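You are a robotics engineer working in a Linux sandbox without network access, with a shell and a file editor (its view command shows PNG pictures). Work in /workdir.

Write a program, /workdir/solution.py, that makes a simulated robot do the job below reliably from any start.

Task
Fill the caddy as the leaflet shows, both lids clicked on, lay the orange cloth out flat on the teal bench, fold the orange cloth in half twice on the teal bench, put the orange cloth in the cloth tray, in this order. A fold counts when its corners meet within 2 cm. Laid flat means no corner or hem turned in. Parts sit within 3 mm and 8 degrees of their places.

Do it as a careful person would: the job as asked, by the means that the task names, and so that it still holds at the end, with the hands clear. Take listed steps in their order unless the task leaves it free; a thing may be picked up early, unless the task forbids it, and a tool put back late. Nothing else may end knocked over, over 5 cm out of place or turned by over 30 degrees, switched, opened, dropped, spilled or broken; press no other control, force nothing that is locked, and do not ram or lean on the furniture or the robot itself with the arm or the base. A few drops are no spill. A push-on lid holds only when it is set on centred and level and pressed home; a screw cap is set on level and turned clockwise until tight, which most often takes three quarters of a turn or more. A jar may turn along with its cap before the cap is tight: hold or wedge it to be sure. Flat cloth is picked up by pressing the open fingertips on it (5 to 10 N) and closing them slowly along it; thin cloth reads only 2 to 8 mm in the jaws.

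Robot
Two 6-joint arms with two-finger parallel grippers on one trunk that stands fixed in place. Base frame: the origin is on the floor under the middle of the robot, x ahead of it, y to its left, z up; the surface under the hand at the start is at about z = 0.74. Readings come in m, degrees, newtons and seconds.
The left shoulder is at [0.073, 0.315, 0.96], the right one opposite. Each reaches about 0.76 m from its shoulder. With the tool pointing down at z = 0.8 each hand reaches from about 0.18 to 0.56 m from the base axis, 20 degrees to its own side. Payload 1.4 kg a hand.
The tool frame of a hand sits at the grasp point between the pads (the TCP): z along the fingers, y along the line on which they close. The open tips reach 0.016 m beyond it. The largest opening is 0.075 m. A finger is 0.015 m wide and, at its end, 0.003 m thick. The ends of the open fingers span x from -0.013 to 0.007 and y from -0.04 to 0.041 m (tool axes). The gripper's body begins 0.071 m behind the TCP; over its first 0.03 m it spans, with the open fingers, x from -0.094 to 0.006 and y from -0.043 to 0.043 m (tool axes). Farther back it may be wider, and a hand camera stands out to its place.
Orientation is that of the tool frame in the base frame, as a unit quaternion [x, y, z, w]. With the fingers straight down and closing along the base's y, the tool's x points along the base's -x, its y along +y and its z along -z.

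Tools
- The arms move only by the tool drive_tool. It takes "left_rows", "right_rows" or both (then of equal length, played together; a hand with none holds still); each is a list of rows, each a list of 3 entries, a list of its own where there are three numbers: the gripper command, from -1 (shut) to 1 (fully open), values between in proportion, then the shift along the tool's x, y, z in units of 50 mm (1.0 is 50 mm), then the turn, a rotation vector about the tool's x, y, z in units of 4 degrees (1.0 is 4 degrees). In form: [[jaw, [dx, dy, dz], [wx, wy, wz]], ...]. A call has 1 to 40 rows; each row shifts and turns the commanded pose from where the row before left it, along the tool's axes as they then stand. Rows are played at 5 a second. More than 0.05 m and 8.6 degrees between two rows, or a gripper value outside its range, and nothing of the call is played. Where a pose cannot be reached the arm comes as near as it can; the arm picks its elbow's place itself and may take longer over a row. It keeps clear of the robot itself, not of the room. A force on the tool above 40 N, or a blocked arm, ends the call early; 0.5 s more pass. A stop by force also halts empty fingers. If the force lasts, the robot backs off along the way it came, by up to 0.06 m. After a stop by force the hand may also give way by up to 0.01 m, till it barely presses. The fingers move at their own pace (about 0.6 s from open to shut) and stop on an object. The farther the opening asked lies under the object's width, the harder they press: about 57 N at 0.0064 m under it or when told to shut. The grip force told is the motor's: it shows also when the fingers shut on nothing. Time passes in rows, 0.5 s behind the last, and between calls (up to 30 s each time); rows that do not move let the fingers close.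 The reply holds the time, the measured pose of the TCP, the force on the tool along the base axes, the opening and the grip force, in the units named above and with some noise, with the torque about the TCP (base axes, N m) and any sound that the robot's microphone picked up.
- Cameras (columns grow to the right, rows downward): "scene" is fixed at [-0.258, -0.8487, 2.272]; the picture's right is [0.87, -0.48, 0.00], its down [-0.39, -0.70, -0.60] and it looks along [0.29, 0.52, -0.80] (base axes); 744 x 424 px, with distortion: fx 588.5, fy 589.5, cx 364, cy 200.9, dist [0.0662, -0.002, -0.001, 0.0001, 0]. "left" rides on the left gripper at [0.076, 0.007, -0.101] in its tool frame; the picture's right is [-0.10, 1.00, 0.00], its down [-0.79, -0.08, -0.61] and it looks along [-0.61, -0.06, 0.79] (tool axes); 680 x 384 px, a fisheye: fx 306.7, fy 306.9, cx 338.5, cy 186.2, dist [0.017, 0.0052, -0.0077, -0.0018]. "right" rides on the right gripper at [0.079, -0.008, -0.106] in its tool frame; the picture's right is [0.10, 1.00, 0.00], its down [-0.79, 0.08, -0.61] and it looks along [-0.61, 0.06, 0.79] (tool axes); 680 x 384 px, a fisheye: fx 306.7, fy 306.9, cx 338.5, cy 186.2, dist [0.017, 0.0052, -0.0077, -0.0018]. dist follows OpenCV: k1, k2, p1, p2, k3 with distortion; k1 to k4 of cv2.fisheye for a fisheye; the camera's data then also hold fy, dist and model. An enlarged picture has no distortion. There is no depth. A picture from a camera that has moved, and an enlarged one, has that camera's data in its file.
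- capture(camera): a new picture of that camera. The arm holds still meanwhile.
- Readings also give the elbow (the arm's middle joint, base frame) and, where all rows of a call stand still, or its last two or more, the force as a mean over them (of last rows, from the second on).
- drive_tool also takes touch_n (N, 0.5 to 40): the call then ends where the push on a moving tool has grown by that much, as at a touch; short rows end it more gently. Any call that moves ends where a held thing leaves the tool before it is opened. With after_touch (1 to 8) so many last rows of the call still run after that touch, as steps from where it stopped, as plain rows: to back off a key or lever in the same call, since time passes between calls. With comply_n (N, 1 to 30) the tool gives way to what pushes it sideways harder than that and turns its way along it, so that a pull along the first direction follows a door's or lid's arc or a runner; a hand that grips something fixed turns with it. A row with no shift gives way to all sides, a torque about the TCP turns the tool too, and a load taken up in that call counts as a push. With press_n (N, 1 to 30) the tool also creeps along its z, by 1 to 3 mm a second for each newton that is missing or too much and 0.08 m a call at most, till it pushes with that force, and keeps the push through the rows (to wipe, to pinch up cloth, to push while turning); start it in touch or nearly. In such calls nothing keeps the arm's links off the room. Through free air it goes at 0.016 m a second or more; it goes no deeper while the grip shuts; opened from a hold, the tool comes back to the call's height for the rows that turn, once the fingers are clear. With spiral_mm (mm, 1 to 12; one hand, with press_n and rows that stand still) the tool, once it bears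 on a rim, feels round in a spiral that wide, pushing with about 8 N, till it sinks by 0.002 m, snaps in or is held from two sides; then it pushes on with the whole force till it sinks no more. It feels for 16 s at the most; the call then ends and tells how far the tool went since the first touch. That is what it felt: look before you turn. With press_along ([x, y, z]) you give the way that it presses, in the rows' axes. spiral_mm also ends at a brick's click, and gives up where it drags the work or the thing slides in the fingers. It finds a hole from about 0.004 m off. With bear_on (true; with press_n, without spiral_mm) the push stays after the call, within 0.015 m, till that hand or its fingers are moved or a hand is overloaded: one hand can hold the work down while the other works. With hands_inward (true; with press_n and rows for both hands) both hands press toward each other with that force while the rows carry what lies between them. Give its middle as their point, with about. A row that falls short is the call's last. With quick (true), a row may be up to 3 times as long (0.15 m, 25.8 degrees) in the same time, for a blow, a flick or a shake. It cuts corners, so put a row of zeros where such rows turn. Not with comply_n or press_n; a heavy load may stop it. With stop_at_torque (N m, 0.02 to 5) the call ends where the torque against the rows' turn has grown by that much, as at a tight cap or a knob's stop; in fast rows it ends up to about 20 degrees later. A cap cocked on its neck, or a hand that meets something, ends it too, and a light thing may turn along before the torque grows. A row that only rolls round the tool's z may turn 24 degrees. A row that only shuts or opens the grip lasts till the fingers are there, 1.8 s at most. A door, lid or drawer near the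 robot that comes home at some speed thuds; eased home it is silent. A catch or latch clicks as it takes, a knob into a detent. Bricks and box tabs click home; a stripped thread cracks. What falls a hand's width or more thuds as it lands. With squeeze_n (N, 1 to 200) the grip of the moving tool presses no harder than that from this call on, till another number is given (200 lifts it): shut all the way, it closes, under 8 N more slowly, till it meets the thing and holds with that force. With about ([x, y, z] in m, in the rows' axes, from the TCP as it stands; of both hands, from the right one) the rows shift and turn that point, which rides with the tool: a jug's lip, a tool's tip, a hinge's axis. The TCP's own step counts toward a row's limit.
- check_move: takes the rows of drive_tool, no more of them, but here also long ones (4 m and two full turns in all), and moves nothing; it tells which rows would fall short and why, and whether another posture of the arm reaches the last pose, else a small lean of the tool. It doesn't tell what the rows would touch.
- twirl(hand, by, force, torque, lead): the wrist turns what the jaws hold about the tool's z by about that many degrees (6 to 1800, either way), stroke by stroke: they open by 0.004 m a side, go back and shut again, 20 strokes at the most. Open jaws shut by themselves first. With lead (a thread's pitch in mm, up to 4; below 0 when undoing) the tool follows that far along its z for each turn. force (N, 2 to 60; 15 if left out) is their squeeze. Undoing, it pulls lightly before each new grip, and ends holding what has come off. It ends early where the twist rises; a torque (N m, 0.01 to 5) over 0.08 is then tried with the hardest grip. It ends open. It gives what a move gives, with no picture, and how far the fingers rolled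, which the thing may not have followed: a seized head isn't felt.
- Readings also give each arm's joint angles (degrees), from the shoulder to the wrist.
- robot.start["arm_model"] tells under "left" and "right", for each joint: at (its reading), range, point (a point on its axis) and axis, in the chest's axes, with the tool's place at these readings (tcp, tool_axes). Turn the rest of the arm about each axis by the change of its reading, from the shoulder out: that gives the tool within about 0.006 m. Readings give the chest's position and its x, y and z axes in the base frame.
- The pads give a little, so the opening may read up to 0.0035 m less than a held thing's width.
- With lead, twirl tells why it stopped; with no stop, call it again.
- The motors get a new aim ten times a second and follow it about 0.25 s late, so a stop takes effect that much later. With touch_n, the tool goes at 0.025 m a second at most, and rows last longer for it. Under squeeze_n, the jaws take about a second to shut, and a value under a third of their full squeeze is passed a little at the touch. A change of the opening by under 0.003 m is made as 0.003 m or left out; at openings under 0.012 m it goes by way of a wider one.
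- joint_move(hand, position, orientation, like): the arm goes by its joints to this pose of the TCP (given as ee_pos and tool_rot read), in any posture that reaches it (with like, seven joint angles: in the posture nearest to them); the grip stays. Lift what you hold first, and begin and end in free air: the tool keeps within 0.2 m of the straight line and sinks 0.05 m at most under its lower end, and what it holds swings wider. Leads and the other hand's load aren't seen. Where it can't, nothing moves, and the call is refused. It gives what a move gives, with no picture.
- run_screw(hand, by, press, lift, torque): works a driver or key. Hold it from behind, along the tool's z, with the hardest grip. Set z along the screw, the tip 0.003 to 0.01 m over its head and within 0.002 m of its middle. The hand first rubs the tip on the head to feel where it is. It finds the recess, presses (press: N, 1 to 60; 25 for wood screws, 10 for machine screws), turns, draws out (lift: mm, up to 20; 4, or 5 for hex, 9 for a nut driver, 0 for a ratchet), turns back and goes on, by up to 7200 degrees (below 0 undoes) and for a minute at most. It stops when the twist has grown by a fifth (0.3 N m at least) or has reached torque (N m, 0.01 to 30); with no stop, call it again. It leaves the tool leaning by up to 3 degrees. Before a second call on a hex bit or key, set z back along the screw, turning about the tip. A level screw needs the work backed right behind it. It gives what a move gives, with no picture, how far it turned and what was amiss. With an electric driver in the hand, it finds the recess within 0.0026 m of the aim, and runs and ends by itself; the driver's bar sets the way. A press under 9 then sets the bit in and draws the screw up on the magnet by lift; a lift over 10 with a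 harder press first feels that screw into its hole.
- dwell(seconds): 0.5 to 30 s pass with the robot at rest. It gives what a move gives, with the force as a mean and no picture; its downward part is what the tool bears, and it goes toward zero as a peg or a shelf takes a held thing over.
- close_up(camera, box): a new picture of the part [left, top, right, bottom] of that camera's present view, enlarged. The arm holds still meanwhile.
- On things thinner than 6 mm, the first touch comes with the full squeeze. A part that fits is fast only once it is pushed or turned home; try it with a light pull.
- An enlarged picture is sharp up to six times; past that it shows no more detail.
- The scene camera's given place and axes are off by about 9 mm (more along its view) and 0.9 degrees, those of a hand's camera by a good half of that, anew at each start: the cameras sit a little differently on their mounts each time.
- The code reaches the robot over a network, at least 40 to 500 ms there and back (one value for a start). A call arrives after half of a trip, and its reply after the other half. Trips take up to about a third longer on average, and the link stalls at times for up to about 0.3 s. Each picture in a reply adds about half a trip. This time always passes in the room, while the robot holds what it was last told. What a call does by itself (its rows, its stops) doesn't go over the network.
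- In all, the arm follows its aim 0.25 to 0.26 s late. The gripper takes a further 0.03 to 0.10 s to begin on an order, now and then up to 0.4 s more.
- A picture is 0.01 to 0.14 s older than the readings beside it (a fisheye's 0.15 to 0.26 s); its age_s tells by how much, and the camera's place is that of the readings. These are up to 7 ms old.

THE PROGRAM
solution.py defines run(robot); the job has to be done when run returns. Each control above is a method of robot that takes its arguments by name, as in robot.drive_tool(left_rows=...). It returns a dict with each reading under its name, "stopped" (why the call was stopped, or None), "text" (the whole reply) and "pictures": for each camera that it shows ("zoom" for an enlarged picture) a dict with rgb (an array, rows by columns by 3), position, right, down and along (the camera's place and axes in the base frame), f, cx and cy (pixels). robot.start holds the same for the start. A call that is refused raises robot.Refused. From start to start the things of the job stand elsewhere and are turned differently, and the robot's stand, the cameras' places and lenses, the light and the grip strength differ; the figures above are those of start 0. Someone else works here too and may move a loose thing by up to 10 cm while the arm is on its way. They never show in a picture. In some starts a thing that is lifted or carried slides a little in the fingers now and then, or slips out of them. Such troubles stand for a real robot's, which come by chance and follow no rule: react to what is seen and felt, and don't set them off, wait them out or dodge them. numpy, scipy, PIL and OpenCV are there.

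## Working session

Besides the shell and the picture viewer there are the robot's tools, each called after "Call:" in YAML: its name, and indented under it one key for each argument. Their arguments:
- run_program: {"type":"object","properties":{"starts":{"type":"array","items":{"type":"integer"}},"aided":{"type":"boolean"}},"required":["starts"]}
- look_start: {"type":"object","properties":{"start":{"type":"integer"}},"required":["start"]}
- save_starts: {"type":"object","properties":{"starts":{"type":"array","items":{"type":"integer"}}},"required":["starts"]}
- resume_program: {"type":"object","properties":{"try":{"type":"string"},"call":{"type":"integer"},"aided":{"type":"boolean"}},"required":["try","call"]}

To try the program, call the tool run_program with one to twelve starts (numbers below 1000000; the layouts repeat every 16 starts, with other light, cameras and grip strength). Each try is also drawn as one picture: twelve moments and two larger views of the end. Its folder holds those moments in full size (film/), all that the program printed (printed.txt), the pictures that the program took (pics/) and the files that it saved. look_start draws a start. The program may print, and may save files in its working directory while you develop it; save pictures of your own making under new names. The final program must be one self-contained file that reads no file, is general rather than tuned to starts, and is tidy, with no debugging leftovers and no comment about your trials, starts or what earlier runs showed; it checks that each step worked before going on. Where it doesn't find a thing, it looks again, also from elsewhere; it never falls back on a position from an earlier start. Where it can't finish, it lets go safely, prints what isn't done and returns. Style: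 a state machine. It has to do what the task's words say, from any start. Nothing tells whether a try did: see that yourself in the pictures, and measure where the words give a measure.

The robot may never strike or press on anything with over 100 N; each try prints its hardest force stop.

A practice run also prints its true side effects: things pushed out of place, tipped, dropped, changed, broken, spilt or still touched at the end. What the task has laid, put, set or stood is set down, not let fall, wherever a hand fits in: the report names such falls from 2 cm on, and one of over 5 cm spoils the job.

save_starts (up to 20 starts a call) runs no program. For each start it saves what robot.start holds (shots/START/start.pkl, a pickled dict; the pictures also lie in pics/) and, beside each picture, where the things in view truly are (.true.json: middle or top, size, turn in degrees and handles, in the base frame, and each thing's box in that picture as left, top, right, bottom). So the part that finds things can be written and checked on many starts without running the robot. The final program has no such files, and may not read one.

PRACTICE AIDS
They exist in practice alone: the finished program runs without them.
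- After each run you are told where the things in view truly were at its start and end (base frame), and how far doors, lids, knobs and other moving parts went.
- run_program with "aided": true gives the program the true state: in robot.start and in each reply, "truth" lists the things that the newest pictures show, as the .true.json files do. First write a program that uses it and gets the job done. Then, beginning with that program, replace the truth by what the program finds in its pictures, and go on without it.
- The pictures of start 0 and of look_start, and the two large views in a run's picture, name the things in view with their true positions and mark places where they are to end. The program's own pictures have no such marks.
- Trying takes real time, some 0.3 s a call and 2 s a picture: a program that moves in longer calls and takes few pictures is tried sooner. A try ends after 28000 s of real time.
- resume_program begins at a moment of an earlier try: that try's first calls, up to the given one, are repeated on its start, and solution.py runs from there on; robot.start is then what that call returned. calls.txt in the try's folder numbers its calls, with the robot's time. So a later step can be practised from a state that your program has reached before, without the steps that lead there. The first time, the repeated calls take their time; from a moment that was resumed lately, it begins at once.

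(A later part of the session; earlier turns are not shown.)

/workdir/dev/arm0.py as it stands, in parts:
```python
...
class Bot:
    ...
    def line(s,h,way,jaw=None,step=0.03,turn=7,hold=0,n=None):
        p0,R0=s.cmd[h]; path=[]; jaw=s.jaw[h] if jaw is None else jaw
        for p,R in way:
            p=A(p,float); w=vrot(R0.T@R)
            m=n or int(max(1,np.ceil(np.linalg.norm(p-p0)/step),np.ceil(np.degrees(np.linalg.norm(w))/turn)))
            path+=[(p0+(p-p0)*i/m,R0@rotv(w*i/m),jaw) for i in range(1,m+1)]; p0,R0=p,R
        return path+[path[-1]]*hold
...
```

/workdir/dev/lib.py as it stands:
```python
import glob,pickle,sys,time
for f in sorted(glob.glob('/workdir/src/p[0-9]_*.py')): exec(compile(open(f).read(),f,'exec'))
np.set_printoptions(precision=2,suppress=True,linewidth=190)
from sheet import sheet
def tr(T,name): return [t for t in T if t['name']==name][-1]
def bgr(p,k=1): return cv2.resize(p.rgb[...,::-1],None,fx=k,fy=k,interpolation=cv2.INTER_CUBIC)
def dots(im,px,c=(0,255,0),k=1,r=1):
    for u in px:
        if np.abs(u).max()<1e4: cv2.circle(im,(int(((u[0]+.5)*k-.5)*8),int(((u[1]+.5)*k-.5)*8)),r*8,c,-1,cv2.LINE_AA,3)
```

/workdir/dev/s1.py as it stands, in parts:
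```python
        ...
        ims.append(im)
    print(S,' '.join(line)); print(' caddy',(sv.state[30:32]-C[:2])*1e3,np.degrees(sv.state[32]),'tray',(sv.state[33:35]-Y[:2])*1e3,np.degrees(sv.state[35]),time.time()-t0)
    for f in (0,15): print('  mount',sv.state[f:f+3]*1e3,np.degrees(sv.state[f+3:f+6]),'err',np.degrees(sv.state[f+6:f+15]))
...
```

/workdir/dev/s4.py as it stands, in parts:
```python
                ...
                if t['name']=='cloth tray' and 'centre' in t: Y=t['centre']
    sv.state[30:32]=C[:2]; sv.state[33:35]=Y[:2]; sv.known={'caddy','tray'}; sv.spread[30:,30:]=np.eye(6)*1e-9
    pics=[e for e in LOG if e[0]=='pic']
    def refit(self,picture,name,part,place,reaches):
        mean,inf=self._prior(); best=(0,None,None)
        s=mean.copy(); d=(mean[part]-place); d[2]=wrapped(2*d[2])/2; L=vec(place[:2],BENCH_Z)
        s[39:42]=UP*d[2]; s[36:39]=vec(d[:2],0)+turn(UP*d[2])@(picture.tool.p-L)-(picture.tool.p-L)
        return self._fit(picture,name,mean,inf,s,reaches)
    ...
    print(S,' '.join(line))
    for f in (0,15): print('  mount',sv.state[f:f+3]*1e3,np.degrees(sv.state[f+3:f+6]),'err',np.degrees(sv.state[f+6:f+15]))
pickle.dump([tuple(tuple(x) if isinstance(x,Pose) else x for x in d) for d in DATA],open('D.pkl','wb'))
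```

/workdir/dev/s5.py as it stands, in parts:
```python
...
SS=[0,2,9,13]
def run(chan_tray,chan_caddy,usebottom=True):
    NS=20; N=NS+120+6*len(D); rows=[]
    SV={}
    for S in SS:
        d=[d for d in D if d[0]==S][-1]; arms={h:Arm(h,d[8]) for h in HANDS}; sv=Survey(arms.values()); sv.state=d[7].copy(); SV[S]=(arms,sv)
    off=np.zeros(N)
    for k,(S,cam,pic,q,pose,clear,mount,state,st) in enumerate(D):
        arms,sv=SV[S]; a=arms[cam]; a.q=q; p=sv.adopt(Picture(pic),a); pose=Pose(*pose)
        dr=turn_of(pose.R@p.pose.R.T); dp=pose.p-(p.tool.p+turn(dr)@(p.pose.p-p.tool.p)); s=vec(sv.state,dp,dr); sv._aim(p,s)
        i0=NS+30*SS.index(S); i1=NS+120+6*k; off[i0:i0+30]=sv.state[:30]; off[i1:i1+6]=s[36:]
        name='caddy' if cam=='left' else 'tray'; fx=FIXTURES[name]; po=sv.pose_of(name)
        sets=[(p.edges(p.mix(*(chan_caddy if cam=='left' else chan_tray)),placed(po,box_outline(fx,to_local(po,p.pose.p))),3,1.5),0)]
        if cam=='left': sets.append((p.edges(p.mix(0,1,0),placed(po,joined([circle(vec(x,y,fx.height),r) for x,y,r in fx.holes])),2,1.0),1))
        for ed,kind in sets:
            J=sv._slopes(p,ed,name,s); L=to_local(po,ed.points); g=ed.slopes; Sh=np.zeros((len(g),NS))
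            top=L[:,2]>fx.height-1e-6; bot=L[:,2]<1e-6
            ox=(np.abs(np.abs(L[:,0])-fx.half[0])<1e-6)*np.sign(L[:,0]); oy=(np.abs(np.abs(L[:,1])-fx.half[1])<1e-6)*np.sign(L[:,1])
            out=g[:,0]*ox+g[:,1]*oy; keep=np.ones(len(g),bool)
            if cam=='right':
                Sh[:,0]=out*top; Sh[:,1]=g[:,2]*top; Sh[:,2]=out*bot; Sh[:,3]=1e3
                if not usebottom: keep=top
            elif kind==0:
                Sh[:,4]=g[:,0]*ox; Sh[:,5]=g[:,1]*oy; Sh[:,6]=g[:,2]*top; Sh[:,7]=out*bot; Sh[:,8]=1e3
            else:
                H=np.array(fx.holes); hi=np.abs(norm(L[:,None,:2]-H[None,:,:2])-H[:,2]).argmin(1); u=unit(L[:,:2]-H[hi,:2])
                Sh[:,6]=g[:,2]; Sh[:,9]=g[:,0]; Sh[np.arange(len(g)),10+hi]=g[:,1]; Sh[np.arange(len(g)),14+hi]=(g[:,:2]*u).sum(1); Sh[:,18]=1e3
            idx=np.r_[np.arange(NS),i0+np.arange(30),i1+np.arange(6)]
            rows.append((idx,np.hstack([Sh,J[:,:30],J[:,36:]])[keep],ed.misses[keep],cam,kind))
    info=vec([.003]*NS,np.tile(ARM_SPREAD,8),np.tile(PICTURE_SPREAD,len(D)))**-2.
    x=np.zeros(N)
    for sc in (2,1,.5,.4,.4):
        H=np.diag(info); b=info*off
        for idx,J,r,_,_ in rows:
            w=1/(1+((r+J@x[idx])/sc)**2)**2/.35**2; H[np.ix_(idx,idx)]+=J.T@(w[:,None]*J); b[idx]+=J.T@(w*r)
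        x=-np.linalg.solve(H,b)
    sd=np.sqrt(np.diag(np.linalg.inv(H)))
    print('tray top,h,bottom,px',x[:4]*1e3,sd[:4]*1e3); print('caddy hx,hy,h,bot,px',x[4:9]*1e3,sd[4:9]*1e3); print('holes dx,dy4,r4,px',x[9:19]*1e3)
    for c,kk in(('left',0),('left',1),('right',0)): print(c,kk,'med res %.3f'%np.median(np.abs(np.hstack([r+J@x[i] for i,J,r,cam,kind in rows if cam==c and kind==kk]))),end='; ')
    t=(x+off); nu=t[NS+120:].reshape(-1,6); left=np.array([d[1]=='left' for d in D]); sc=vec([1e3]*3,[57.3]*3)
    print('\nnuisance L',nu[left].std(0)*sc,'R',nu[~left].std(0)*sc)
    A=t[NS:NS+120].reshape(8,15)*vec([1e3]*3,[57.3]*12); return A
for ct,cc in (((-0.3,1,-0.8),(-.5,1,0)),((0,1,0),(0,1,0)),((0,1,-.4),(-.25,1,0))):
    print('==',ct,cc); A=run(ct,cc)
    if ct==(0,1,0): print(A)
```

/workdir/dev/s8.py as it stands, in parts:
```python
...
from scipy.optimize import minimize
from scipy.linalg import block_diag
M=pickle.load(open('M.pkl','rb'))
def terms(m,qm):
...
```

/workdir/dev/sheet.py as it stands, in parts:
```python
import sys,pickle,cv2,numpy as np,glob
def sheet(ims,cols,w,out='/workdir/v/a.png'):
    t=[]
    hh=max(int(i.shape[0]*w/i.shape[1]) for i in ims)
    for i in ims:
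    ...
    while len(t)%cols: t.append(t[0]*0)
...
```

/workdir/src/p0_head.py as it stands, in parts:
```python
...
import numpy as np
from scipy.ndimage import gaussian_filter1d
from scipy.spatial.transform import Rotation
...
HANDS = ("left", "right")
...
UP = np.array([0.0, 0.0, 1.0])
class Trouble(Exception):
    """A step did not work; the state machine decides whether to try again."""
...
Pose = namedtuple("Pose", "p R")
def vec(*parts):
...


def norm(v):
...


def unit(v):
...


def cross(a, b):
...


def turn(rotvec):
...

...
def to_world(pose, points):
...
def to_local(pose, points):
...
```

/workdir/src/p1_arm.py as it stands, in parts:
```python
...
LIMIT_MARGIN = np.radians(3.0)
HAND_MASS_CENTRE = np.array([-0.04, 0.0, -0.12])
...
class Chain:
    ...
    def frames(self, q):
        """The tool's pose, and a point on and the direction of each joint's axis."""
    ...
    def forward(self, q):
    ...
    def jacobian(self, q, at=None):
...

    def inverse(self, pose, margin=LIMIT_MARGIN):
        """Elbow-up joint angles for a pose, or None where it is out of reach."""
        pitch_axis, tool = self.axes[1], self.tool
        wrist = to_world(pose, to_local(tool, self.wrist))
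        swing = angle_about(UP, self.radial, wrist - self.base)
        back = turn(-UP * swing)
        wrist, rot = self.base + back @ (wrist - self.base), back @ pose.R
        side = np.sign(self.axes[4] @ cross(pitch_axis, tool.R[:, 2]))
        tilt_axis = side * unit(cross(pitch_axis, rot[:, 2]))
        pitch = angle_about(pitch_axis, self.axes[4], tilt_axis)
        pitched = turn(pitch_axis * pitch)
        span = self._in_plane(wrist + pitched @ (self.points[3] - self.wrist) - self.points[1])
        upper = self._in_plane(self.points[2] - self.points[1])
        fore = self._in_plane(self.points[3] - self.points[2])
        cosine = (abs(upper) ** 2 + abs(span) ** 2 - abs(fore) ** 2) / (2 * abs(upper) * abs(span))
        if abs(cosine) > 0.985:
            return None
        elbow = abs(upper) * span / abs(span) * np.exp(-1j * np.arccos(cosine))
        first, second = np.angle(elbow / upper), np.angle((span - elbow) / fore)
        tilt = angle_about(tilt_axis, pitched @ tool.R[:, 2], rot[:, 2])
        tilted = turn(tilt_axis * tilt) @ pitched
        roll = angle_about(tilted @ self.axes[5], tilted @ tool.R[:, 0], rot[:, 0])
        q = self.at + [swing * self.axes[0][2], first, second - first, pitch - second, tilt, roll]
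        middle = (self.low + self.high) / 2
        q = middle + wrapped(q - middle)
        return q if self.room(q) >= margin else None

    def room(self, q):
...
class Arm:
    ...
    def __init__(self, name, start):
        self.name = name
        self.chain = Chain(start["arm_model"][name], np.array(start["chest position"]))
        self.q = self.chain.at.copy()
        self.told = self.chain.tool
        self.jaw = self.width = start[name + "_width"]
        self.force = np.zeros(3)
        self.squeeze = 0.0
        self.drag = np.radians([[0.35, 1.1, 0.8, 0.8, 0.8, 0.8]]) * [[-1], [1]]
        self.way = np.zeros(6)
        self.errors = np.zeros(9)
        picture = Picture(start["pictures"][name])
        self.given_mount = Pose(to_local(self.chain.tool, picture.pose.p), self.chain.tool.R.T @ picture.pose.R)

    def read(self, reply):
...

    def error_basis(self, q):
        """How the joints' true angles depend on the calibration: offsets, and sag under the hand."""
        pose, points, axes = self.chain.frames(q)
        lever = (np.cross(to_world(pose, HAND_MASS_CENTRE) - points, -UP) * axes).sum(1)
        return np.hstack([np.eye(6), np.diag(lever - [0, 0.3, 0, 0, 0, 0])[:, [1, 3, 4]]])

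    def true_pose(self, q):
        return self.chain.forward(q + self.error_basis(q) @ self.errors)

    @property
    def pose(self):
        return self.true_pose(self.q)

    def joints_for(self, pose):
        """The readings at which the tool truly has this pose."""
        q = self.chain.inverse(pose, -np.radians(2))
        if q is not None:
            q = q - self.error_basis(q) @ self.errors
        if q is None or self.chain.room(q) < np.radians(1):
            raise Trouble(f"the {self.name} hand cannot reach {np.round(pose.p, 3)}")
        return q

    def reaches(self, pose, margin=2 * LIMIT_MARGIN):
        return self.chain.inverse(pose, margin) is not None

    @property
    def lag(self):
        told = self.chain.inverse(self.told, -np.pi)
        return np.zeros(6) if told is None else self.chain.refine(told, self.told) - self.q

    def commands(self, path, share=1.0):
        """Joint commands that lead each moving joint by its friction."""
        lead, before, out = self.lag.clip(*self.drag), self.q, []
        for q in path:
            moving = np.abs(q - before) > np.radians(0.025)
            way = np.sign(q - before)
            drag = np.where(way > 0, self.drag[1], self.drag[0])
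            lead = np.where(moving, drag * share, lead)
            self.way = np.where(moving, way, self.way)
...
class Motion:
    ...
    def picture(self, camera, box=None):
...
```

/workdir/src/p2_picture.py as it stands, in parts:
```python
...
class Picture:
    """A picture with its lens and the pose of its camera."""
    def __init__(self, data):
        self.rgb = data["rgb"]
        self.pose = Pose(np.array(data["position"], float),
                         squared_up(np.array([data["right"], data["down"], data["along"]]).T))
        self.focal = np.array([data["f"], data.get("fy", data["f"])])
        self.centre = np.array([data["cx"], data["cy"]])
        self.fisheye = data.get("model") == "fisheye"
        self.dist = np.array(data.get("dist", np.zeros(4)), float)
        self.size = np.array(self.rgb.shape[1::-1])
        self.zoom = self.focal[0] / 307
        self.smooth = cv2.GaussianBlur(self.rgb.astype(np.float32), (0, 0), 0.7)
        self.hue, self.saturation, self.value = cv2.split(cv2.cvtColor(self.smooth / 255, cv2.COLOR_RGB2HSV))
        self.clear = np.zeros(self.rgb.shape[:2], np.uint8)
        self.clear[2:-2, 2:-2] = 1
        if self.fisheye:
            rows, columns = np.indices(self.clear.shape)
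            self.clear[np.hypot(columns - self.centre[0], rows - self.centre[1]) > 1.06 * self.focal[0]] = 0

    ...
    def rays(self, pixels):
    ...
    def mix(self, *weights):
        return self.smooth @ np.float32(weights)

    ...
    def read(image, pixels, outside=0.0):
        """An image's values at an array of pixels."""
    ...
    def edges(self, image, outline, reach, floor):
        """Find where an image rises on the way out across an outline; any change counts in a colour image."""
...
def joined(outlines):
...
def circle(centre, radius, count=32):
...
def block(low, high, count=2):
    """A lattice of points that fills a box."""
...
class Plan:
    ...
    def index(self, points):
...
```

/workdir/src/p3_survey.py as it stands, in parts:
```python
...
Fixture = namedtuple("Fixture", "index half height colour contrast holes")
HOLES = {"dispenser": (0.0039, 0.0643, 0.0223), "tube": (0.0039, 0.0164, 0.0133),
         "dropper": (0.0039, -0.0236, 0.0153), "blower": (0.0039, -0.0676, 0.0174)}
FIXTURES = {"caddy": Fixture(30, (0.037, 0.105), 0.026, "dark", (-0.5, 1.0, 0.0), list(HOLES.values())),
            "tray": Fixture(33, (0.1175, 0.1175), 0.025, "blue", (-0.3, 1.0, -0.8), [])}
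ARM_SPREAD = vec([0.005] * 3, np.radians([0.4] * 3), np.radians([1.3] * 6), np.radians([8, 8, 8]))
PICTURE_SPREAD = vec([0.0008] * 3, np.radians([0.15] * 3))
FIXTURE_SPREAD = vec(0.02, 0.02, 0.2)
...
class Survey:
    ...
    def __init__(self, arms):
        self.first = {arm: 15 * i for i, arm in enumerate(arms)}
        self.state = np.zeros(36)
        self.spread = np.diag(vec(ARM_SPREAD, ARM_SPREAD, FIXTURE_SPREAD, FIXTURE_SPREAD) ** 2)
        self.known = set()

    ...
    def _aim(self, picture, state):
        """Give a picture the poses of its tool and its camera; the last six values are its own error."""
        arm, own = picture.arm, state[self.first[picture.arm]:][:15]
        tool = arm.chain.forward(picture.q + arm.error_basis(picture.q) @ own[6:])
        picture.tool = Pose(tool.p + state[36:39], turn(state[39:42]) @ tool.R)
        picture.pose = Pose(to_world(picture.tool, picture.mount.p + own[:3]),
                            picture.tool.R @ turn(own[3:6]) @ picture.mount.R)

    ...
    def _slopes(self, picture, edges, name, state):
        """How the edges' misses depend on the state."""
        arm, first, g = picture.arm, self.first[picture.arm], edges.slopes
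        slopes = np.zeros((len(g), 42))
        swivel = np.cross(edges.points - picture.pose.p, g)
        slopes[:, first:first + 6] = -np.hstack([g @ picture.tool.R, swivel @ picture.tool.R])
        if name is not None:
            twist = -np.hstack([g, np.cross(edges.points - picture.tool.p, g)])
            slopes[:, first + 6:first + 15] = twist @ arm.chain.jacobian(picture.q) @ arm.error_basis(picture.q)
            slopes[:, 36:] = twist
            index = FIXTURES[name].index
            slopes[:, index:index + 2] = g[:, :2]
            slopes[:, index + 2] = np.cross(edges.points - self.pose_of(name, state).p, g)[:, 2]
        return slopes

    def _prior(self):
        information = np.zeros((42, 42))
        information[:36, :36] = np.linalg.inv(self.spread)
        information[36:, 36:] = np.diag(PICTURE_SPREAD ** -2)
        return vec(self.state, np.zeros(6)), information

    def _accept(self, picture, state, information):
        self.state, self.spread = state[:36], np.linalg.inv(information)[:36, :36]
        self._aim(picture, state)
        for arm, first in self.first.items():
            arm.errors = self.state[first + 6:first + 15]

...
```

```bash
cd /workdir/src; python3 - <<'E'
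import re
s=open('p1_arm.py').read()
a=s.index('    def error_basis'); b=s.index('    def reaches')
s=s[:a]+'''    def error_basis(self, q):
        """How the joints' true angles depend on their errors: offsets, the elbow's sag and the turret's scale."""
        pose, points, axes = self.chain.frames(q)
        basis = np.eye(6, 8)
        basis[2, 6] = cross(to_world(pose, HAND_MASS_CENTRE) - points[2], -UP) @ axes[2]
        basis[0, 7] = q[0]
        return basis

    def true_pose(self, q, errors):
        """The errors are eight of the joints, then the shift and the tilt of the arm's foot."""
        tool = self.chain.forward(q + self.error_basis(q) @ errors[:8])
        foot, tilt = self.chain.base, turn(vec(errors[11:], 0))
        return Pose(foot + errors[8:11] + tilt @ (tool.p - foot), tilt @ tool.R)

    def error_jacobian(self, q):
        swivel = np.cross(np.eye(3), self.chain.forward(q).p - self.chain.base).T
        foot = np.block([[np.eye(3), swivel], [np.zeros((3, 3)), np.eye(3)]])
        return np.hstack([self.chain.jacobian(q) @ self.error_basis(q), foot[:, :5]])

    @property
    def pose(self):
        return self.true_pose(self.q, self.errors)

    def solve(self, pose, margin=2 * LIMIT_MARGIN):
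        """The readings at which the tool truly has this pose, or None where it is out of reach."""
        foot, tilt = self.chain.base, turn(vec(self.errors[11:], 0))
        q = self.chain.inverse(Pose(foot + (pose.p - foot - self.errors[8:11]) @ tilt, tilt.T @ pose.R), -0.1)
        if q is not None:
            q = q - self.error_basis(q) @ self.errors[:8]
        return q if q is not None and self.chain.room(q) >= margin else None

    def joints_for(self, pose):
        q = self.solve(pose, np.radians(0.5))
        if q is None:
            raise Trouble(f"the {self.name} hand cannot reach {np.round(pose.p, 3)}")
        return q

'''+s[s.index('    @property\n    def lag'):]
s=s.replace("self.errors = np.zeros(9)\n        picture = Picture(start[\"pictures\"][name])\n        self.given_mount = Pose(to_local(self.chain.tool, picture.pose.p), self.chain.tool.R.T @ picture.pose.R)\n",
"self.errors = np.zeros(13)\n        camera = Picture(start[\"pictures\"][name]).pose\n        self.mount = Pose(to_local(self.chain.tool, camera.p), self.chain.tool.R.T @ camera.R)\n")
s=s.replace("def inverse(self, pose, margin=LIMIT_MARGIN)","def inverse(self, pose, margin)")
open('p1_arm.py','w').write(s)
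s=open('p3_survey.py').read()
s=s.replace('Fixture(30,','Fixture(38,').replace('Fixture(33,','Fixture(41,')
s=s.replace("ARM_SPREAD = vec([0.005] * 3, np.radians([0.4] * 3), np.radians([1.3] * 6), np.radians([8, 8, 8]))",
"ARM_MEAN = vec(np.zeros(12), np.radians([5.5, -0.4]), np.zeros(5))\nARM_SPREAD = vec([0.005] * 3, np.radians([0.3] * 3), np.radians([0.4, 0.4, 0.9, 2.6, 1.4, 1.2, 3.5, 0.4]),\n                 [0.007, 0.004, 0.003], np.radians([0.3, 0.3]))")
s=s.replace("PICTURE_SPREAD = vec([0.0008] * 3, np.radians([0.15] * 3))","PICTURE_SPREAD = vec([0.0006] * 3, np.radians([0.15] * 3))")
s=s.replace("arm: 15 * i","arm: 19 * i").replace("self.state = np.zeros(36)","self.state = vec(ARM_MEAN, ARM_MEAN, np.zeros(6))")
s=s.replace("""[:15]
        tool = arm.chain.forward(picture.q + arm.error_basis(picture.q) @ own[6:])
        picture.tool = Pose(tool.p + state[36:39], turn(state[39:42]) @ tool.R)""","""[:19]
        tool = arm.true_pose(picture.q, own[6:])
        picture.tool = Pose(tool.p + state[-6:-3], turn(state[-3:]) @ tool.R)""")
s=s.replace("np.zeros((len(g), 42))","np.zeros((len(g), len(state)))").replace("first + 15] = twist @ arm.chain.jacobian(picture.q) @ arm.error_basis(picture.q)","first + 19] = twist @ arm.error_jacobian(picture.q)")
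s=s.replace("slopes[:, 36:]","slopes[:, -6:]").replace("""        information = np.zeros((42, 42))
        information[:36, :36] = np.linalg.inv(self.spread)
        information[36:, 36:] = np.diag(PICTURE_SPREAD ** -2)
        return vec(self.state, np.zeros(6)), information""","""        return vec(self.state, np.zeros(6)), block_diag(np.linalg.inv(self.spread), np.diag(PICTURE_SPREAD ** -2))""")
s=s.replace("[:36, :36]","[:-6, :-6]").replace("state[:36]","state[:-6]").replace("first + 15]","first + 19]")
s=s.replace('''HOLES = {"dispenser": (0.0039, 0.0643, 0.0223), "tube": (0.0039, 0.0164, 0.0133),
         "dropper": (0.0039, -0.0236, 0.0153), "blower": (0.0039, -0.0676, 0.0174)}''','''HOLES = {"dispenser": (0.004, 0.0638, 0.02275), "tube": (0.004, 0.0159, 0.01375),
         "dropper": (0.004, -0.024, 0.01575), "blower": (0.004, -0.0679, 0.01775)}''')
open('p3_survey.py','w').write(s)
s=open('p0_head.py').read()
s=s.replace("from scipy.ndimage","from scipy.linalg import block_diag\nfrom scipy.ndimage")
open('p0_head.py','w').write(s)
s=open('p2_picture.py').read()
s=s.replace("""        return self.smooth @ np.float32(weights)""","""        \"\"\"A weighted sum of the channels, in linear light scaled to the picture's middle brightness.\"\"\"
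        return self.light @ np.float32(weights)""")
s=s.replace("""        self.smooth = cv2.GaussianBlur(self.rgb.astype(np.float32), (0, 0), 0.7)
        self.hue, self.saturation, self.value = cv2.split(cv2.cvtColor(self.smooth / 255, cv2.COLOR_RGB2HSV))
""","""        smooth = cv2.GaussianBlur(self.rgb.astype(np.float32) / 255, (0, 0), 0.7)
        self.hue, self.saturation, self.value = cv2.split(cv2.cvtColor(smooth, cv2.COLOR_RGB2HSV))
        light = (self.rgb.astype(np.float32) / 255) ** 2.2
        self.light = cv2.GaussianBlur(light, (0, 0), 0.7) * (100 / np.percentile(light[::4, ::4, 1], 70))
""")
open('p2_picture.py','w').write(s)
E
cd ../dev; sed -i 's/sv.state\[30:32\]/sv.state[38:40]/g; s/sv.state\[33:35\]/sv.state[41:43]/g; s/sv.spread\[30:,30:\]/sv.spread[38:,38:]/; s/s\[39:42\]/s[-3:]/; s/s\[36:39\]/s[-6:-3]/; s/for f in (0,15)/for f in (0,19)/; s/np.degrees(sv.state\[f+6:f+15\])/np.degrees(sv.state[f+6:f+14]),sv.state[f+14:f+17]*1e3,np.degrees(sv.state[f+17:f+19])/; s/sv.state\[32\]/sv.state[40]/; s/sv.state\[35\]/sv.state[43]/' s1.py s4.py
sed -i 's/NS+120/NS+152/g; s/NS+30\*/NS+38*/; s/i0+30/i0+38/; s/sv.state\[:30\]/sv.state[:38]-np.tile(ARM_MEAN,2)/; s/s\[36:\]/s[-6:]/; s/np.arange(30)/np.arange(38)/; s/J\[:,:30\],J\[:,36:\]/J[:,:38],J[:,-6:]/; s/reshape(8,15)\*vec(\[1e3\]\*3,\[57.3\]\*12)/reshape(8,19)*vec([1e3]*3,[57.3]*11,[1e3]*3,57.3,57.3)/' s5.py
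python3 s4.py | cut -c1-200; python3 s5.py
```

```text
0 l1 0.9 r1 2.5 l1 0.4 r1 2.9 l1 0.8 r1 1.9 l1 0.4 r1 6.4 l1 0.2 r1 1.0 l1 0.3 r1 2.8 l1 0.9 r1 1.1 l1 0.8 r1 1.8 l1 0.3 r1 4.5 l1 0.5 r1 0.9 l1 0.2 r1 2.1 l1 0.4 r1 0.4 l1 0.6 r1 0.3 l1 0.8 r1 1.8 l1
  mount [ 11.04  -1.19 -14.09] [-0.05  0.26 -0.01] err [-0.02 -0.05 -0.85 -0.46  0.36  0.71  4.12 -0.54] [-1.33 -1.25  0.71] [-0.05 -0.16]
  mount [ 1.74 -4.73 -6.15] [-0.63 -0.    0.15] err [ 0.09  0.22 -2.19 -1.12 -0.2   0.83  0.06 -0.05] [-19.97   3.03 -14.75] [-0.24 -0.63]
2 l1 0.4 r1 1.2 l1 0.8 r1 2.0 l1 0.8 r1 1.1 l1 0.7 r1 1.9 l1 0.7 r1 2.7 l1 0.8 r1 1.4 l1 0.5 r1 2.5 l1 0.9 r1 1.0 l1 0.3 r1 1.1 l1 1.5 r1 1.1 l1 0.8 r1 1.1 l1 1.4 r1 0.9 l1 0.3 r1 1.0 l1 0.6 r1 3.3 l1
  mount [ 5.13 -0.86 -5.24] [-0.14 -0.36 -0.  ] err [-0.18 -0.12 -0.4   1.   -0.8   0.66  2.72 -0.76] [ 4.67  2.92 -4.61] [-0.02 -0.23]
  mount [ 6.08  6.25 -9.05] [-0.01 -0.22 -0.3 ] err [ 0.29  0.83 -0.36  2.69  0.91 -0.37 -0.84  0.02] [ 8.44  2.24 -9.26] [ 0.12 -0.78]
9 l1 0.4 r1 0.4 l1 0.6 r1 1.3 l1 0.8 r1 0.3 l1 0.3 r1 0.4 l1 1.2 r1 0.4 l1 0.5 r1 0.8 l1 0.6 r1 0.6 l1 0.7 r1 0.9 l1 0.6 r1 1.2 l1 0.4 r1 0.8 l1 0.4 r1 0.5 l1 0.5 r1 0.5 l1 0.2 r1 0.4 l1 0.8 r1 0.4 l1
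  mount [ 2.02  1.17 -1.01] [-0.23 -0.1   0.07] err [-0.4   0.13  0.35 -1.9  -2.19 -0.63  1.68 -0.02] [-5.93  3.37 -0.49] [-0.3  -0.74]
  mount [  2.43   2.9  -10.57] [ 0.2  -0.22 -0.02] err [-0.13  0.38  0.01 -3.15 -1.2  -0.47  1.85 -0.91] [-10.14  -2.67  -1.4 ] [ 0.21 -0.26]
13 l1 0.6 r1 2.0 l1 0.4 r1 5.5 l1 0.4 r1 2.6 l1 0.2 r1 1.1 l1 0.5 r1 2.2 l1 0.4 r1 1.4 l1 0.6 r1 1.9 l1 0.5 r1 1.8 l1 0.9 r1 1.8 l1 0.4 r1 1.0 l1 0.3 r1 3.5 l1 0.5 r1 2.6 l1 0.8 r1 1.9 l1 0.2 r1 2.7 l
  mount [ 7.38 -3.85 -0.58] [-0.19 -0.32 -0.08] err [ 0.02  0.24 -0.65 -0.4  -0.19  1.98  5.   -0.29] [ 0.81  2.1  -1.83] [-0.09 -0.67]
  mount [-0.53 -0.31 -5.61] [-0.8  -0.03  0.3 ] err [-0.12  2.48  1.02 -6.04 -0.25 -0.9  -0.58  0.17] [-16.32   3.17  -1.7 ] [-0.7  -1.36]
== (-0.3, 1, -0.8) (-0.5, 1, 0)
tray top,h,bottom,px [-1.22 -8.46 -1.94  0.64] [0.34 0.64 0.37 0.16]
caddy hx,hy,h,bot,px [ 0.14  0.04  0.    0.05 -0.12] [0.09 0.21 0.09 0.04 0.04]
holes dx,dy4,r4,px [ 0.03 -0.07 -0.05 -0.07 -0.03  0.01  0.04  0.03  0.01 -0.14]
left 0 med res 0.067; left 1 med res 0.065; right 0 med res 0.060; 
nuisance L [0.34 0.53 0.27 0.09 0.08 0.22] R [0.67 0.78 0.53 0.11 0.13 0.14]
== (0, 1, 0) (0, 1, 0)
tray top,h,bottom,px [-1.98 -0.74 -1.54 -0.48] [0.38 0.67 0.41 0.2 ]
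caddy hx,hy,h,bot,px [ 0.08 -0.02 -0.08  0.04 -0.08] [0.09 0.21 0.09 0.04 0.04]
holes dx,dy4,r4,px [ 0.05 -0.08 -0.06 -0.07 -0.04  0.01  0.05  0.04  0.02 -0.15]
left 0 med res 0.065; left 1 med res 0.065; right 0 med res 0.134; 
nuisance L [0.32 0.53 0.28 0.08 0.08 0.21] R [0.61 0.68 0.89 0.08 0.14 0.15]
[[ 10.7   -1.44 -13.84  -0.09   0.31  -0.03   0.08   0.    -0.68  -0.45   0.38   0.79  -1.92  -0.08  -0.39  -0.71   2.64  -0.03   0.02]
 [ -0.87  -0.12   1.24  -0.36   0.15   0.06   0.46  -0.24  -1.17  -1.84  -0.53   1.23  -5.03  -0.1  -12.89  -5.35  -5.07   0.12   0.03]
 [  4.5   -0.36  -3.27  -0.05  -0.2   -0.02  -0.21   0.17  -0.52   0.95  -0.77   0.62  -2.39  -0.19   5.8    2.27   1.68   0.06   0.02]
 [  2.18   6.98   2.04  -0.28   0.18  -0.1    0.41  -0.6   -0.89   2.85   1.37  -0.44  -2.45  -0.09   9.81  -0.71  -0.74   1.06   0.12]
 [  1.88   1.3   -0.24  -0.18  -0.05   0.05  -0.35   0.1    0.01  -1.76  -2.22  -0.54  -3.02   0.36  -4.72   3.78   3.19  -0.19  -0.25]
 [  2.41   2.63  -6.9    0.25  -0.13  -0.04  -0.04   0.11   0.08  -2.33  -1.26  -0.34  -7.33  -0.37 -10.66  -2.97  -1.15  -0.02   0.09]
 [  6.9   -3.9   -1.01  -0.18  -0.25  -0.08  -0.04   0.17  -0.35  -0.47  -0.18   1.93  -1.11   0.12   2.07   1.69  -0.1   -0.07  -0.36]
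 [ -2.26   2.37   3.67  -0.51   0.    -0.04  -0.12   0.17   0.44  -5.09  -0.16  -0.45  -1.41  -0.14 -12.32  -0.96   0.5    0.16  -0.31]]
== (0, 1, -0.4) (-0.25, 1, 0)
tray top,h,bottom,px [-0.4  -5.89 -0.68 -0.19] [0.35 0.66 0.38 0.17]
caddy hx,hy,h,bot,px [ 0.11  0.01 -0.04  0.04 -0.1 ] [0.09 0.21 0.09 0.04 0.04]
holes dx,dy4,r4,px [ 0.04 -0.08 -0.06 -0.07 -0.04  0.01  0.05  0.04  0.02 -0.14]
left 0 med res 0.065; left 1 med res 0.064; right 0 med res 0.085; 
nuisance L [0.33 0.53 0.28 0.08 0.08 0.21] R [0.49 0.44 0.45 0.06 0.11 0.13]
```

```bash
cd /workdir/dev; sed -i 's/np.radians(\[5.5, -0.4\])/np.radians([3.0, -0.4])/; s/(-0.5, 1.0, 0.0)/(-0.3, 1.0, 0.0)/; s/(-0.3, 1.0, -0.8)/(0.0, 1.0, -0.28)/; s/(0.1175, 0.1175), 0.025/(0.1168, 0.1168), 0.023/' ../src/p3_survey.py; sed -i 's/^for ct,cc in .*/for ct,cc in (((0,1,-.28),(-.3,1,0)),((0,1,-.2),(-.3,1,0))):/; s/if ct==(0,1,0)/if ct==(0,1,-.28)/' s5.py; python3 s4.py | grep -v mount | cut -c1-260; python3 s5.py; python3 s1.py | grep -v mount | cut -c1-250
```

```text
0 l1 0.7 r1 0.5 l1 0.4 r1 1.0 l1 0.8 r1 1.0 l1 0.4 r1 0.5 l1 0.2 r1 0.6 l1 0.2 r1 1.3 l1 0.9 r1 0.6 l1 0.8 r1 0.8 l1 0.4 r1 1.5 l1 0.5 r1 0.9 l1 0.3 r1 1.2 l1 0.5 r1 0.9 l1 0.6 r1 0.7 l1 0.8 r1 0.6 l1 0.8 r1 1.0 l1 0.6 r1 0.8
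2 l1 0.3 r1 1.3 l1 0.7 r1 1.1 l1 0.7 r1 2.9 l1 0.7 r1 1.4 l1 0.6 r1 1.3 l1 0.8 r1 0.7 l1 0.5 r1 2.4 l1 0.9 r1 1.6 l1 0.3 r1 1.6 l1 1.4 r1 1.4 l1 0.8 r1 1.3 l1 1.2 r1 1.1 l1 0.2 r1 0.9 l1 0.6 r1 1.4 l1 0.5 r1 1.4 l1 0.6 r1 1.1
9 l1 0.4 r1 0.6 l1 0.6 r1 2.3 l1 0.8 r1 0.4 l1 0.3 r1 2.1 l1 1.2 r1 0.6 l1 0.4 r1 0.3 l1 0.6 r1 2.0 l1 0.7 r1 0.7 l1 0.6 r1 1.3 l1 0.4 r1 1.0 l1 0.4 r1 0.6 l1 0.5 r1 0.3 l1 0.2 r1 0.3 l1 0.8 r1 0.5 l1 0.8 r1 1.3 l1 0.2 r1 1.0
13 l1 0.7 r1 1.1 l1 0.4 r1 0.6 l1 0.4 r1 1.0 l1 0.2 r1 1.4 l1 0.5 r1 1.1 l1 0.4 r1 0.4 l1 0.6 r1 0.2 l1 0.5 r1 0.4 l1 1.0 r1 0.5 l1 0.4 r1 1.2 l1 0.3 r1 1.3 l1 0.5 r1 1.7 l1 0.9 r1 0.6 l1 0.2 r1 1.4 l1 0.4 r1 0.5 l1 0.9 r1 0.4
== (0, 1, -0.28) (-0.3, 1, 0)
tray top,h,bottom,px [ 0.36 -0.99 -0.21 -0.28] [0.34 0.54 0.37 0.17]
caddy hx,hy,h,bot,px [ 0.11 -0.01 -0.04  0.04 -0.1 ] [0.09 0.21 0.09 0.04 0.04]
holes dx,dy4,r4,px [ 0.04 -0.09 -0.06 -0.07 -0.02  0.    0.04  0.03  0.01 -0.14]
left 0 med res 0.066; left 1 med res 0.064; right 0 med res 0.115; 
nuisance L [0.34 0.53 0.27 0.08 0.08 0.21] R [0.43 0.44 0.57 0.07 0.08 0.15]
[[ 10.61  -1.46 -13.99  -0.09   0.33  -0.03   0.08  -0.03  -0.47  -0.43   0.39   0.79  -0.09  -0.08  -0.19  -0.74   2.37  -0.04  -0.  ]
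 [ -0.03   1.38  -2.31  -0.2   -0.05   0.03  -0.06   0.02   0.13  -3.49  -0.38   0.78  -1.82  -0.09 -11.6   -2.08  -1.71   0.05  -0.01]
 [  4.39  -0.5   -3.83  -0.07  -0.21  -0.01  -0.21   0.08  -0.2    0.87  -0.77   0.62  -0.61  -0.2    5.79   2.29   0.83   0.04  -0.01]
 [  4.7    6.77  -1.84  -0.14  -0.15  -0.11   0.26  -0.06  -0.28   2.21   1.1   -0.51  -0.63   0.2   10.85   0.58  -1.85   0.6   -0.01]
 [  1.82   1.26  -0.32  -0.2   -0.05   0.06  -0.36   0.07   0.27  -1.78  -2.22  -0.55  -1.27   0.37  -4.6    3.79   2.8   -0.2   -0.3 ]
 [  2.55   1.84  -5.29   0.    -0.33  -0.02   0.07  -0.12   0.03  -2.78  -0.91  -0.31  -0.52  -0.28  -8.6   -3.91  -0.65   0.45  -0.05]
 [  6.81  -3.89  -1.19  -0.18  -0.24  -0.08  -0.05   0.13  -0.17  -0.47  -0.17   1.92   0.84   0.12   2.26   1.58  -0.36  -0.08  -0.38]
 [ -1.3    1.73   3.88  -0.51  -0.03  -0.04   0.08   0.08   0.55  -4.79  -0.07  -0.32  -0.9   -0.08 -13.8   -1.52  -1.46   0.13  -0.31]]
== (0, 1, -0.2) (-0.3, 1, 0)
tray top,h,bottom,px [ 0.23 -0.58 -0.3  -0.29] [0.35 0.55 0.37 0.17]
caddy hx,hy,h,bot,px [ 0.11 -0.01 -0.04  0.04 -0.1 ] [0.09 0.21 0.09 0.04 0.04]
holes dx,dy4,r4,px [ 0.04 -0.09 -0.06 -0.07 -0.02  0.    0.04  0.03  0.01 -0.14]
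left 0 med res 0.066; left 1 med res 0.064; right 0 med res 0.131; 
nuisance L [0.34 0.53 0.27 0.08 0.08 0.21] R [0.48 0.48 0.65 0.08 0.09 0.16]
0 l00 0.0/0.00 r10 7.2/4.21 l11 17.5/1.61 r10 1.2/0.64 l10 11.9/0.78 r10 2.9/0.37 l11 4.9/0.55 r10 1.6/0.29 l11 0.5/0.16 r11 2.1/0.59 l10 1.1/0.17 r10 1.4/0.23 l10 1.1/0.32 r10 0.9/0.17 l10 1.7/0.19 r10 1.0/0.22 l10 0.5/0.09 r10 2.0/0.49 l10 0.8/0.28
 caddy [4.94 1.1 ] -0.08108426091675075 tray [5.35 2.34] -0.0724685643538817 0.5782630443572998
2 l11 10.6/2.70 r10 12.2/2.38 l11 32.0/2.13 r10 1.9/0.76 l10 17.1/1.08 r10 9.4/0.69 l11 2.4/0.81 r10 3.1/0.23 l11 1.4/0.23 r11 4.0/0.41 l10 1.6/0.42 r10 1.0/0.19 l10 1.3/0.16 r10 2.3/0.33 l10 1.2/0.41 r10 2.4/0.45 l11 7.1/0.71 r10 2.3/0.32 l11 1.5/0.
 caddy [-4.99 -5.54] 359.8493257964118 tray [-7.87 -2.39] -0.3427407770007309 0.5821716785430908
9 l11 4.9/3.42 r10 10.1/3.80 l11 7.0/0.82 r10 3.4/0.94 l10 3.5/0.53 r10 2.6/0.44 l11 1.5/0.25 r10 3.6/0.93 l11 1.3/0.40 r10 1.8/0.28 l10 0.8/0.31 r10 0.9/0.11 l10 1.6/0.19 r10 4.2/1.00 l10 0.6/0.38 r10 0.6/0.27 l10 0.9/0.07 r10 1.7/0.30 l10 0.4/0.16 
 caddy [ 6.51 -0.81] -0.022136940319006097 tray [6.9  1.29] -0.20619794265955232 0.6166031360626221
13 l00 0.0/0.00 r10 10.0/2.14 l11 11.1/1.49 r10 6.7/3.36 l10 6.3/0.27 r10 4.7/1.21 l10 2.2/0.05 r10 7.4/1.69 l11 8.0/0.22 r10 5.9/1.98 l11 1.4/0.10 r10 4.0/0.87 l10 2.0/0.50 r10 2.0/0.27 l10 0.9/0.15 r10 1.9/0.06 l10 1.2/0.26 r10 0.7/0.13 l10 0.5/0.2
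 caddy [ 4.34 -4.23] -0.04347624368040383 tray [ 4.97 -1.09] -0.35008359661941346 0.045099735260009766
```

```bash
cd /workdir/dev; cat > s9.py <<'E'
from lib import *
exec(open('s5.py').read().split("for ct,cc in")[0])
A=run((0,1,-.28),(-.3,1,0)); can=np.full((900,1500,3),255,np.uint8); ims=[]
cols=[(255,0,0),(0,160,0),(0,0,255),(0,160,160),(160,0,160),(160,160,0),(0,0,0),(120,120,120)]
k=0
for S in SS:
  for cam in HANDS:
    ds=[d for d in D if d[0]==S and d[1]==cam]; p=Picture(ds[0][2]); m=Pose(*ds[0][6]); o=A[k]
    p.pose=Pose(m.p+o[:3]/1e3,turn(o[3:6]/57.3)@m.R)
    g=np.median([d[2]['rgb'].astype(np.float32).mean(2) for d in ds],0); g=cv2.resize(g,None,fx=4,fy=4,interpolation=cv2.INTER_CUBIC)
    ims.append(cv2.cvtColor(np.uint8((g[400:1100,850:1950]*1.6).clip(0,255)),cv2.COLOR_GRAY2BGR))
    th=(np.median(g[500:600,1200:1500])*.55+18); cs,_=cv2.findContours(np.uint8(g<th),cv2.RETR_LIST,cv2.CHAIN_APPROX_NONE)
    c=(max(cs,key=len)[:,0]+.5)/4-.5; c=c[(c[:,1]<260)&(c[:,0]>200)&(c[:,0]<500)]; r=p.rays(c); sg=np.sign(p.pose.p[1]+r[:,1]*.14)
    P=p.pose.p+r*((sg*.0375-p.pose.p[1])/r[:,1])[:,None]; Q=p.pose.p+r*((.006-p.pose.p[0])/r[:,0])[:,None]
    for a,b in zip(P,Q):
        if np.isfinite(a).all() and abs(a).max()<1: cv2.circle(can,(int(500+a[0]*8e3),int(300-a[2]*8e3)),0,cols[k]); 
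        cv2.circle(can,(int(700+abs(b[1])*8e3),int(300-b[2]*8e3)),0,cols[k])
    k+=1
for v in np.arange(-.07,.1,.01):
    cv2.line(can,(0,int(300-v*8e3)),(1500,int(300-v*8e3)),(220,220,220)); cv2.putText(can,'%d'%round(v*1e3),(0,int(300-v*8e3)),0,.5,0)
    for x0 in (500,700):
        if (x0==500 and v<.021) or (x0==700 and v>.019): cv2.line(can,(int(x0+v*8e3),0),(int(x0+v*8e3),900),(220,220,220)); cv2.putText(can,'%d'%round(v*1e3),(int(x0+v*8e3),15),0,.5,0)
cv2.imwrite('../v/b.png',can); sheet(ims[:2],2,800)
E
python3 s9.py >/dev/null
```

```text
(no output)
```

View /workdir/v/b.png

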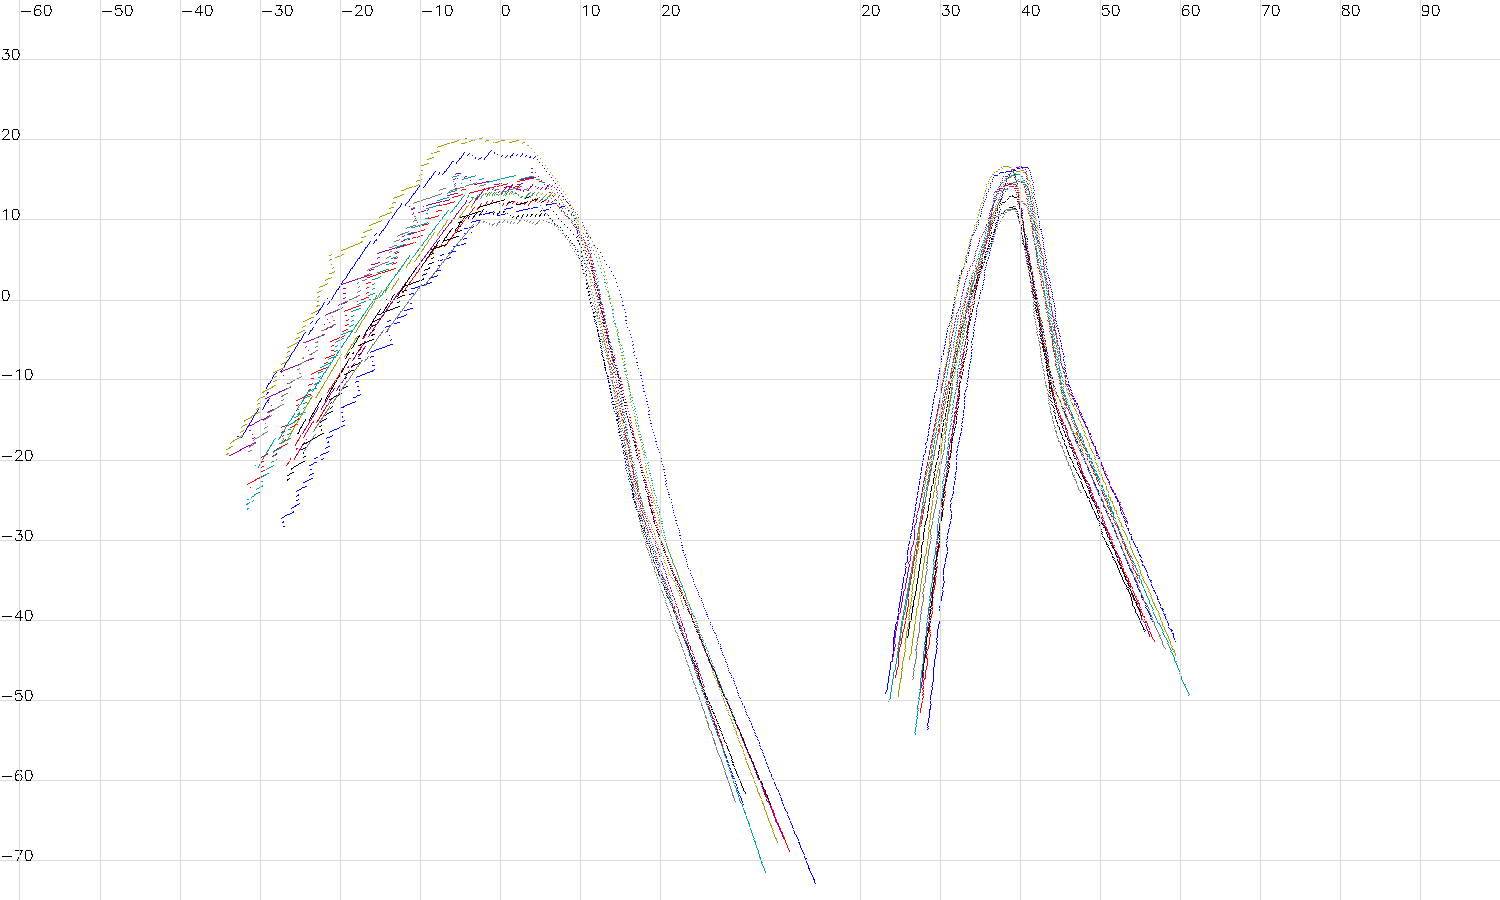

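View /workdir/v/a.png

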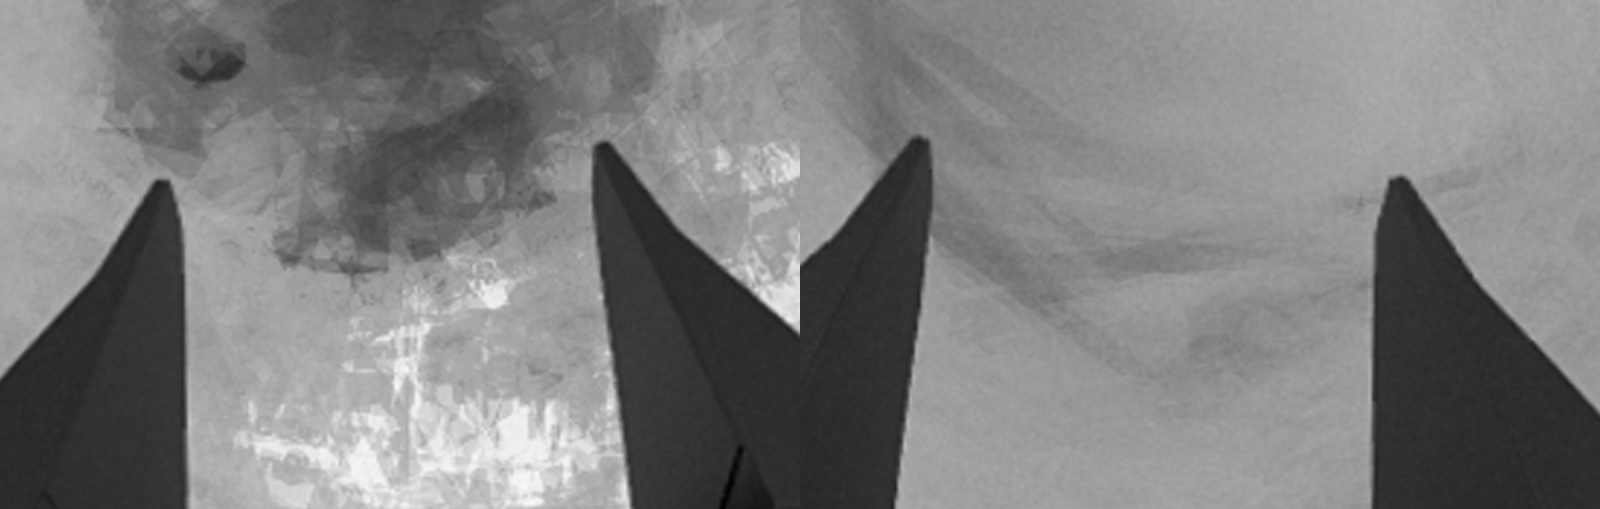

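```bash
cd /workdir/dev; cat > s10.py <<'E'
from lib import *
from scipy.optimize import least_squares
exec(open('s5.py').read().split("for ct,cc in")[0])
A=run((0,1,-.28),(-.3,1,0)); PS=[];k=0
for S in SS:
  for cam in HANDS:
    ds=[d for d in D if d[0]==S and d[1]==cam]; dd=dict(ds[0][2]); dd['rgb']=np.median([d[2]['rgb'] for d in ds],0).astype(np.uint8)
    PS.append((Picture(dd),Pose(*ds[0][6]),A[k][:6]/vec([1e3]*3,[57.3]*3))); k+=1
def model(s):
    z,x1,x2,y0,y1,z1,y2=s/1e3; w=.0375; L=[]
    for sg in (1,-1):
        m=np.array([1,sg,1])
        for a,b,i in (((x2,w,-.03),(x1,w,z),(1,0,0)),((x1,w,z),(.006,w,z),(0,0,-1)),((.006,w,z),(.006,y0,z),(0,0,-1)),((.006,y0,z),(.006,y1,z1),(0,-1,0)),((.006,y1,z1),(.006,y2,-.04),(0,-1,0))):
            a,b=np.array(a)*m,np.array(b)*m; n=[20,6,3,14,14][len(L)%5]; sp=[.03,.15,.35,.06,.06][len(L)%5]; t=np.linspace(sp,1-sp,n)[:,None]
            L.append(Outline(a+(b-a)*t,np.tile(unit(b-a),(n,1)),np.tile(np.array(i)*m,(n,1))))
    return joined(L)
x=vec([14,-7,-34.5,40.3,45,-13,56.7],*[p[2]*1e3 for p in PS])
def aim(p,m,o): p.pose=Pose(m.p+o[:3]/1e3,turn(o[3:]/1e3)@m.R)
for reach in (8,5,3,2,2):
    o=model(x[:7]); E=[]
    for k,(p,m,_) in enumerate(PS):
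        aim(p,m,x[7+6*k:13+6*k]); e=p.edges(p.mix(0,1,0),o,reach,2); idx=[norm(o.points-q).argmin() for q in e.points]; E.append((e,idx,to_local(p.pose,e.points),p.pose))
    def res(x):
        o=model(x[:7]); r=[]
        for k,(p,m,pr) in enumerate(PS):
            aim(p,m,x[7+6*k:13+6*k]); e,idx,loc,po=E[k]
            r.append((e.misses+((to_local(p.pose,o.points[idx])-loc)*(e.slopes@po.R)).sum(1))/.2); r.append((x[7+6*k:13+6*k]-pr*1e3)/[2,2,3,4,4,4])
        return np.hstack(r)
    s=least_squares(res,x,loss='soft_l1'); x=s.x
print(x[:7],np.median(np.abs(s.fun))*.2); print(np.array([x[7+6*k:13+6*k]-p[2]*1e3 for k,p in enumerate(PS)])); print(x[7:].reshape(8,6))
E
python3 s10.py | tail -18
```

```text
nuisance L [0.34 0.53 0.27 0.08 0.08 0.21] R [0.43 0.44 0.57 0.07 0.08 0.15]
[ 14.67  -7.22 -38.1   40.41  45.2  -12.32  56.7 ] 0.08950594986079137
[[-0.74 -0.2  -1.99  2.05  3.92  4.79]
 [ 0.26 -1.18  1.85 -3.12  4.49 -6.13]
 [-0.46  1.   -0.24  3.34  2.94  0.8 ]
 [ 0.25 -0.97 -2.25  1.52  0.4  -3.  ]
 [-0.49  0.76 -1.67  9.03  4.86 -9.65]
 [-1.3  -0.37  0.19  1.96  5.41 -4.66]
 [-0.02  1.58  1.5   2.6   1.38 11.92]
 [-0.26 -0.53  2.64 -3.04  3.17  5.76]]
[[  9.86  -1.65 -15.98   0.46   9.7    4.19]
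 [  0.23   0.2   -0.46  -6.55   3.68  -5.59]
 [  3.93   0.5   -4.06   2.06  -0.77   0.55]
 [  4.95   5.8   -4.09  -0.97  -2.27  -4.85]
 [  1.33   2.01  -1.99   5.56   4.06  -8.68]
 [  1.25   1.48  -5.09   2.03  -0.41  -4.99]
 [  6.79  -2.31   0.31  -0.62  -2.79  10.46]
 [ -1.56   1.2    6.52 -11.94   2.58   5.09]]
```

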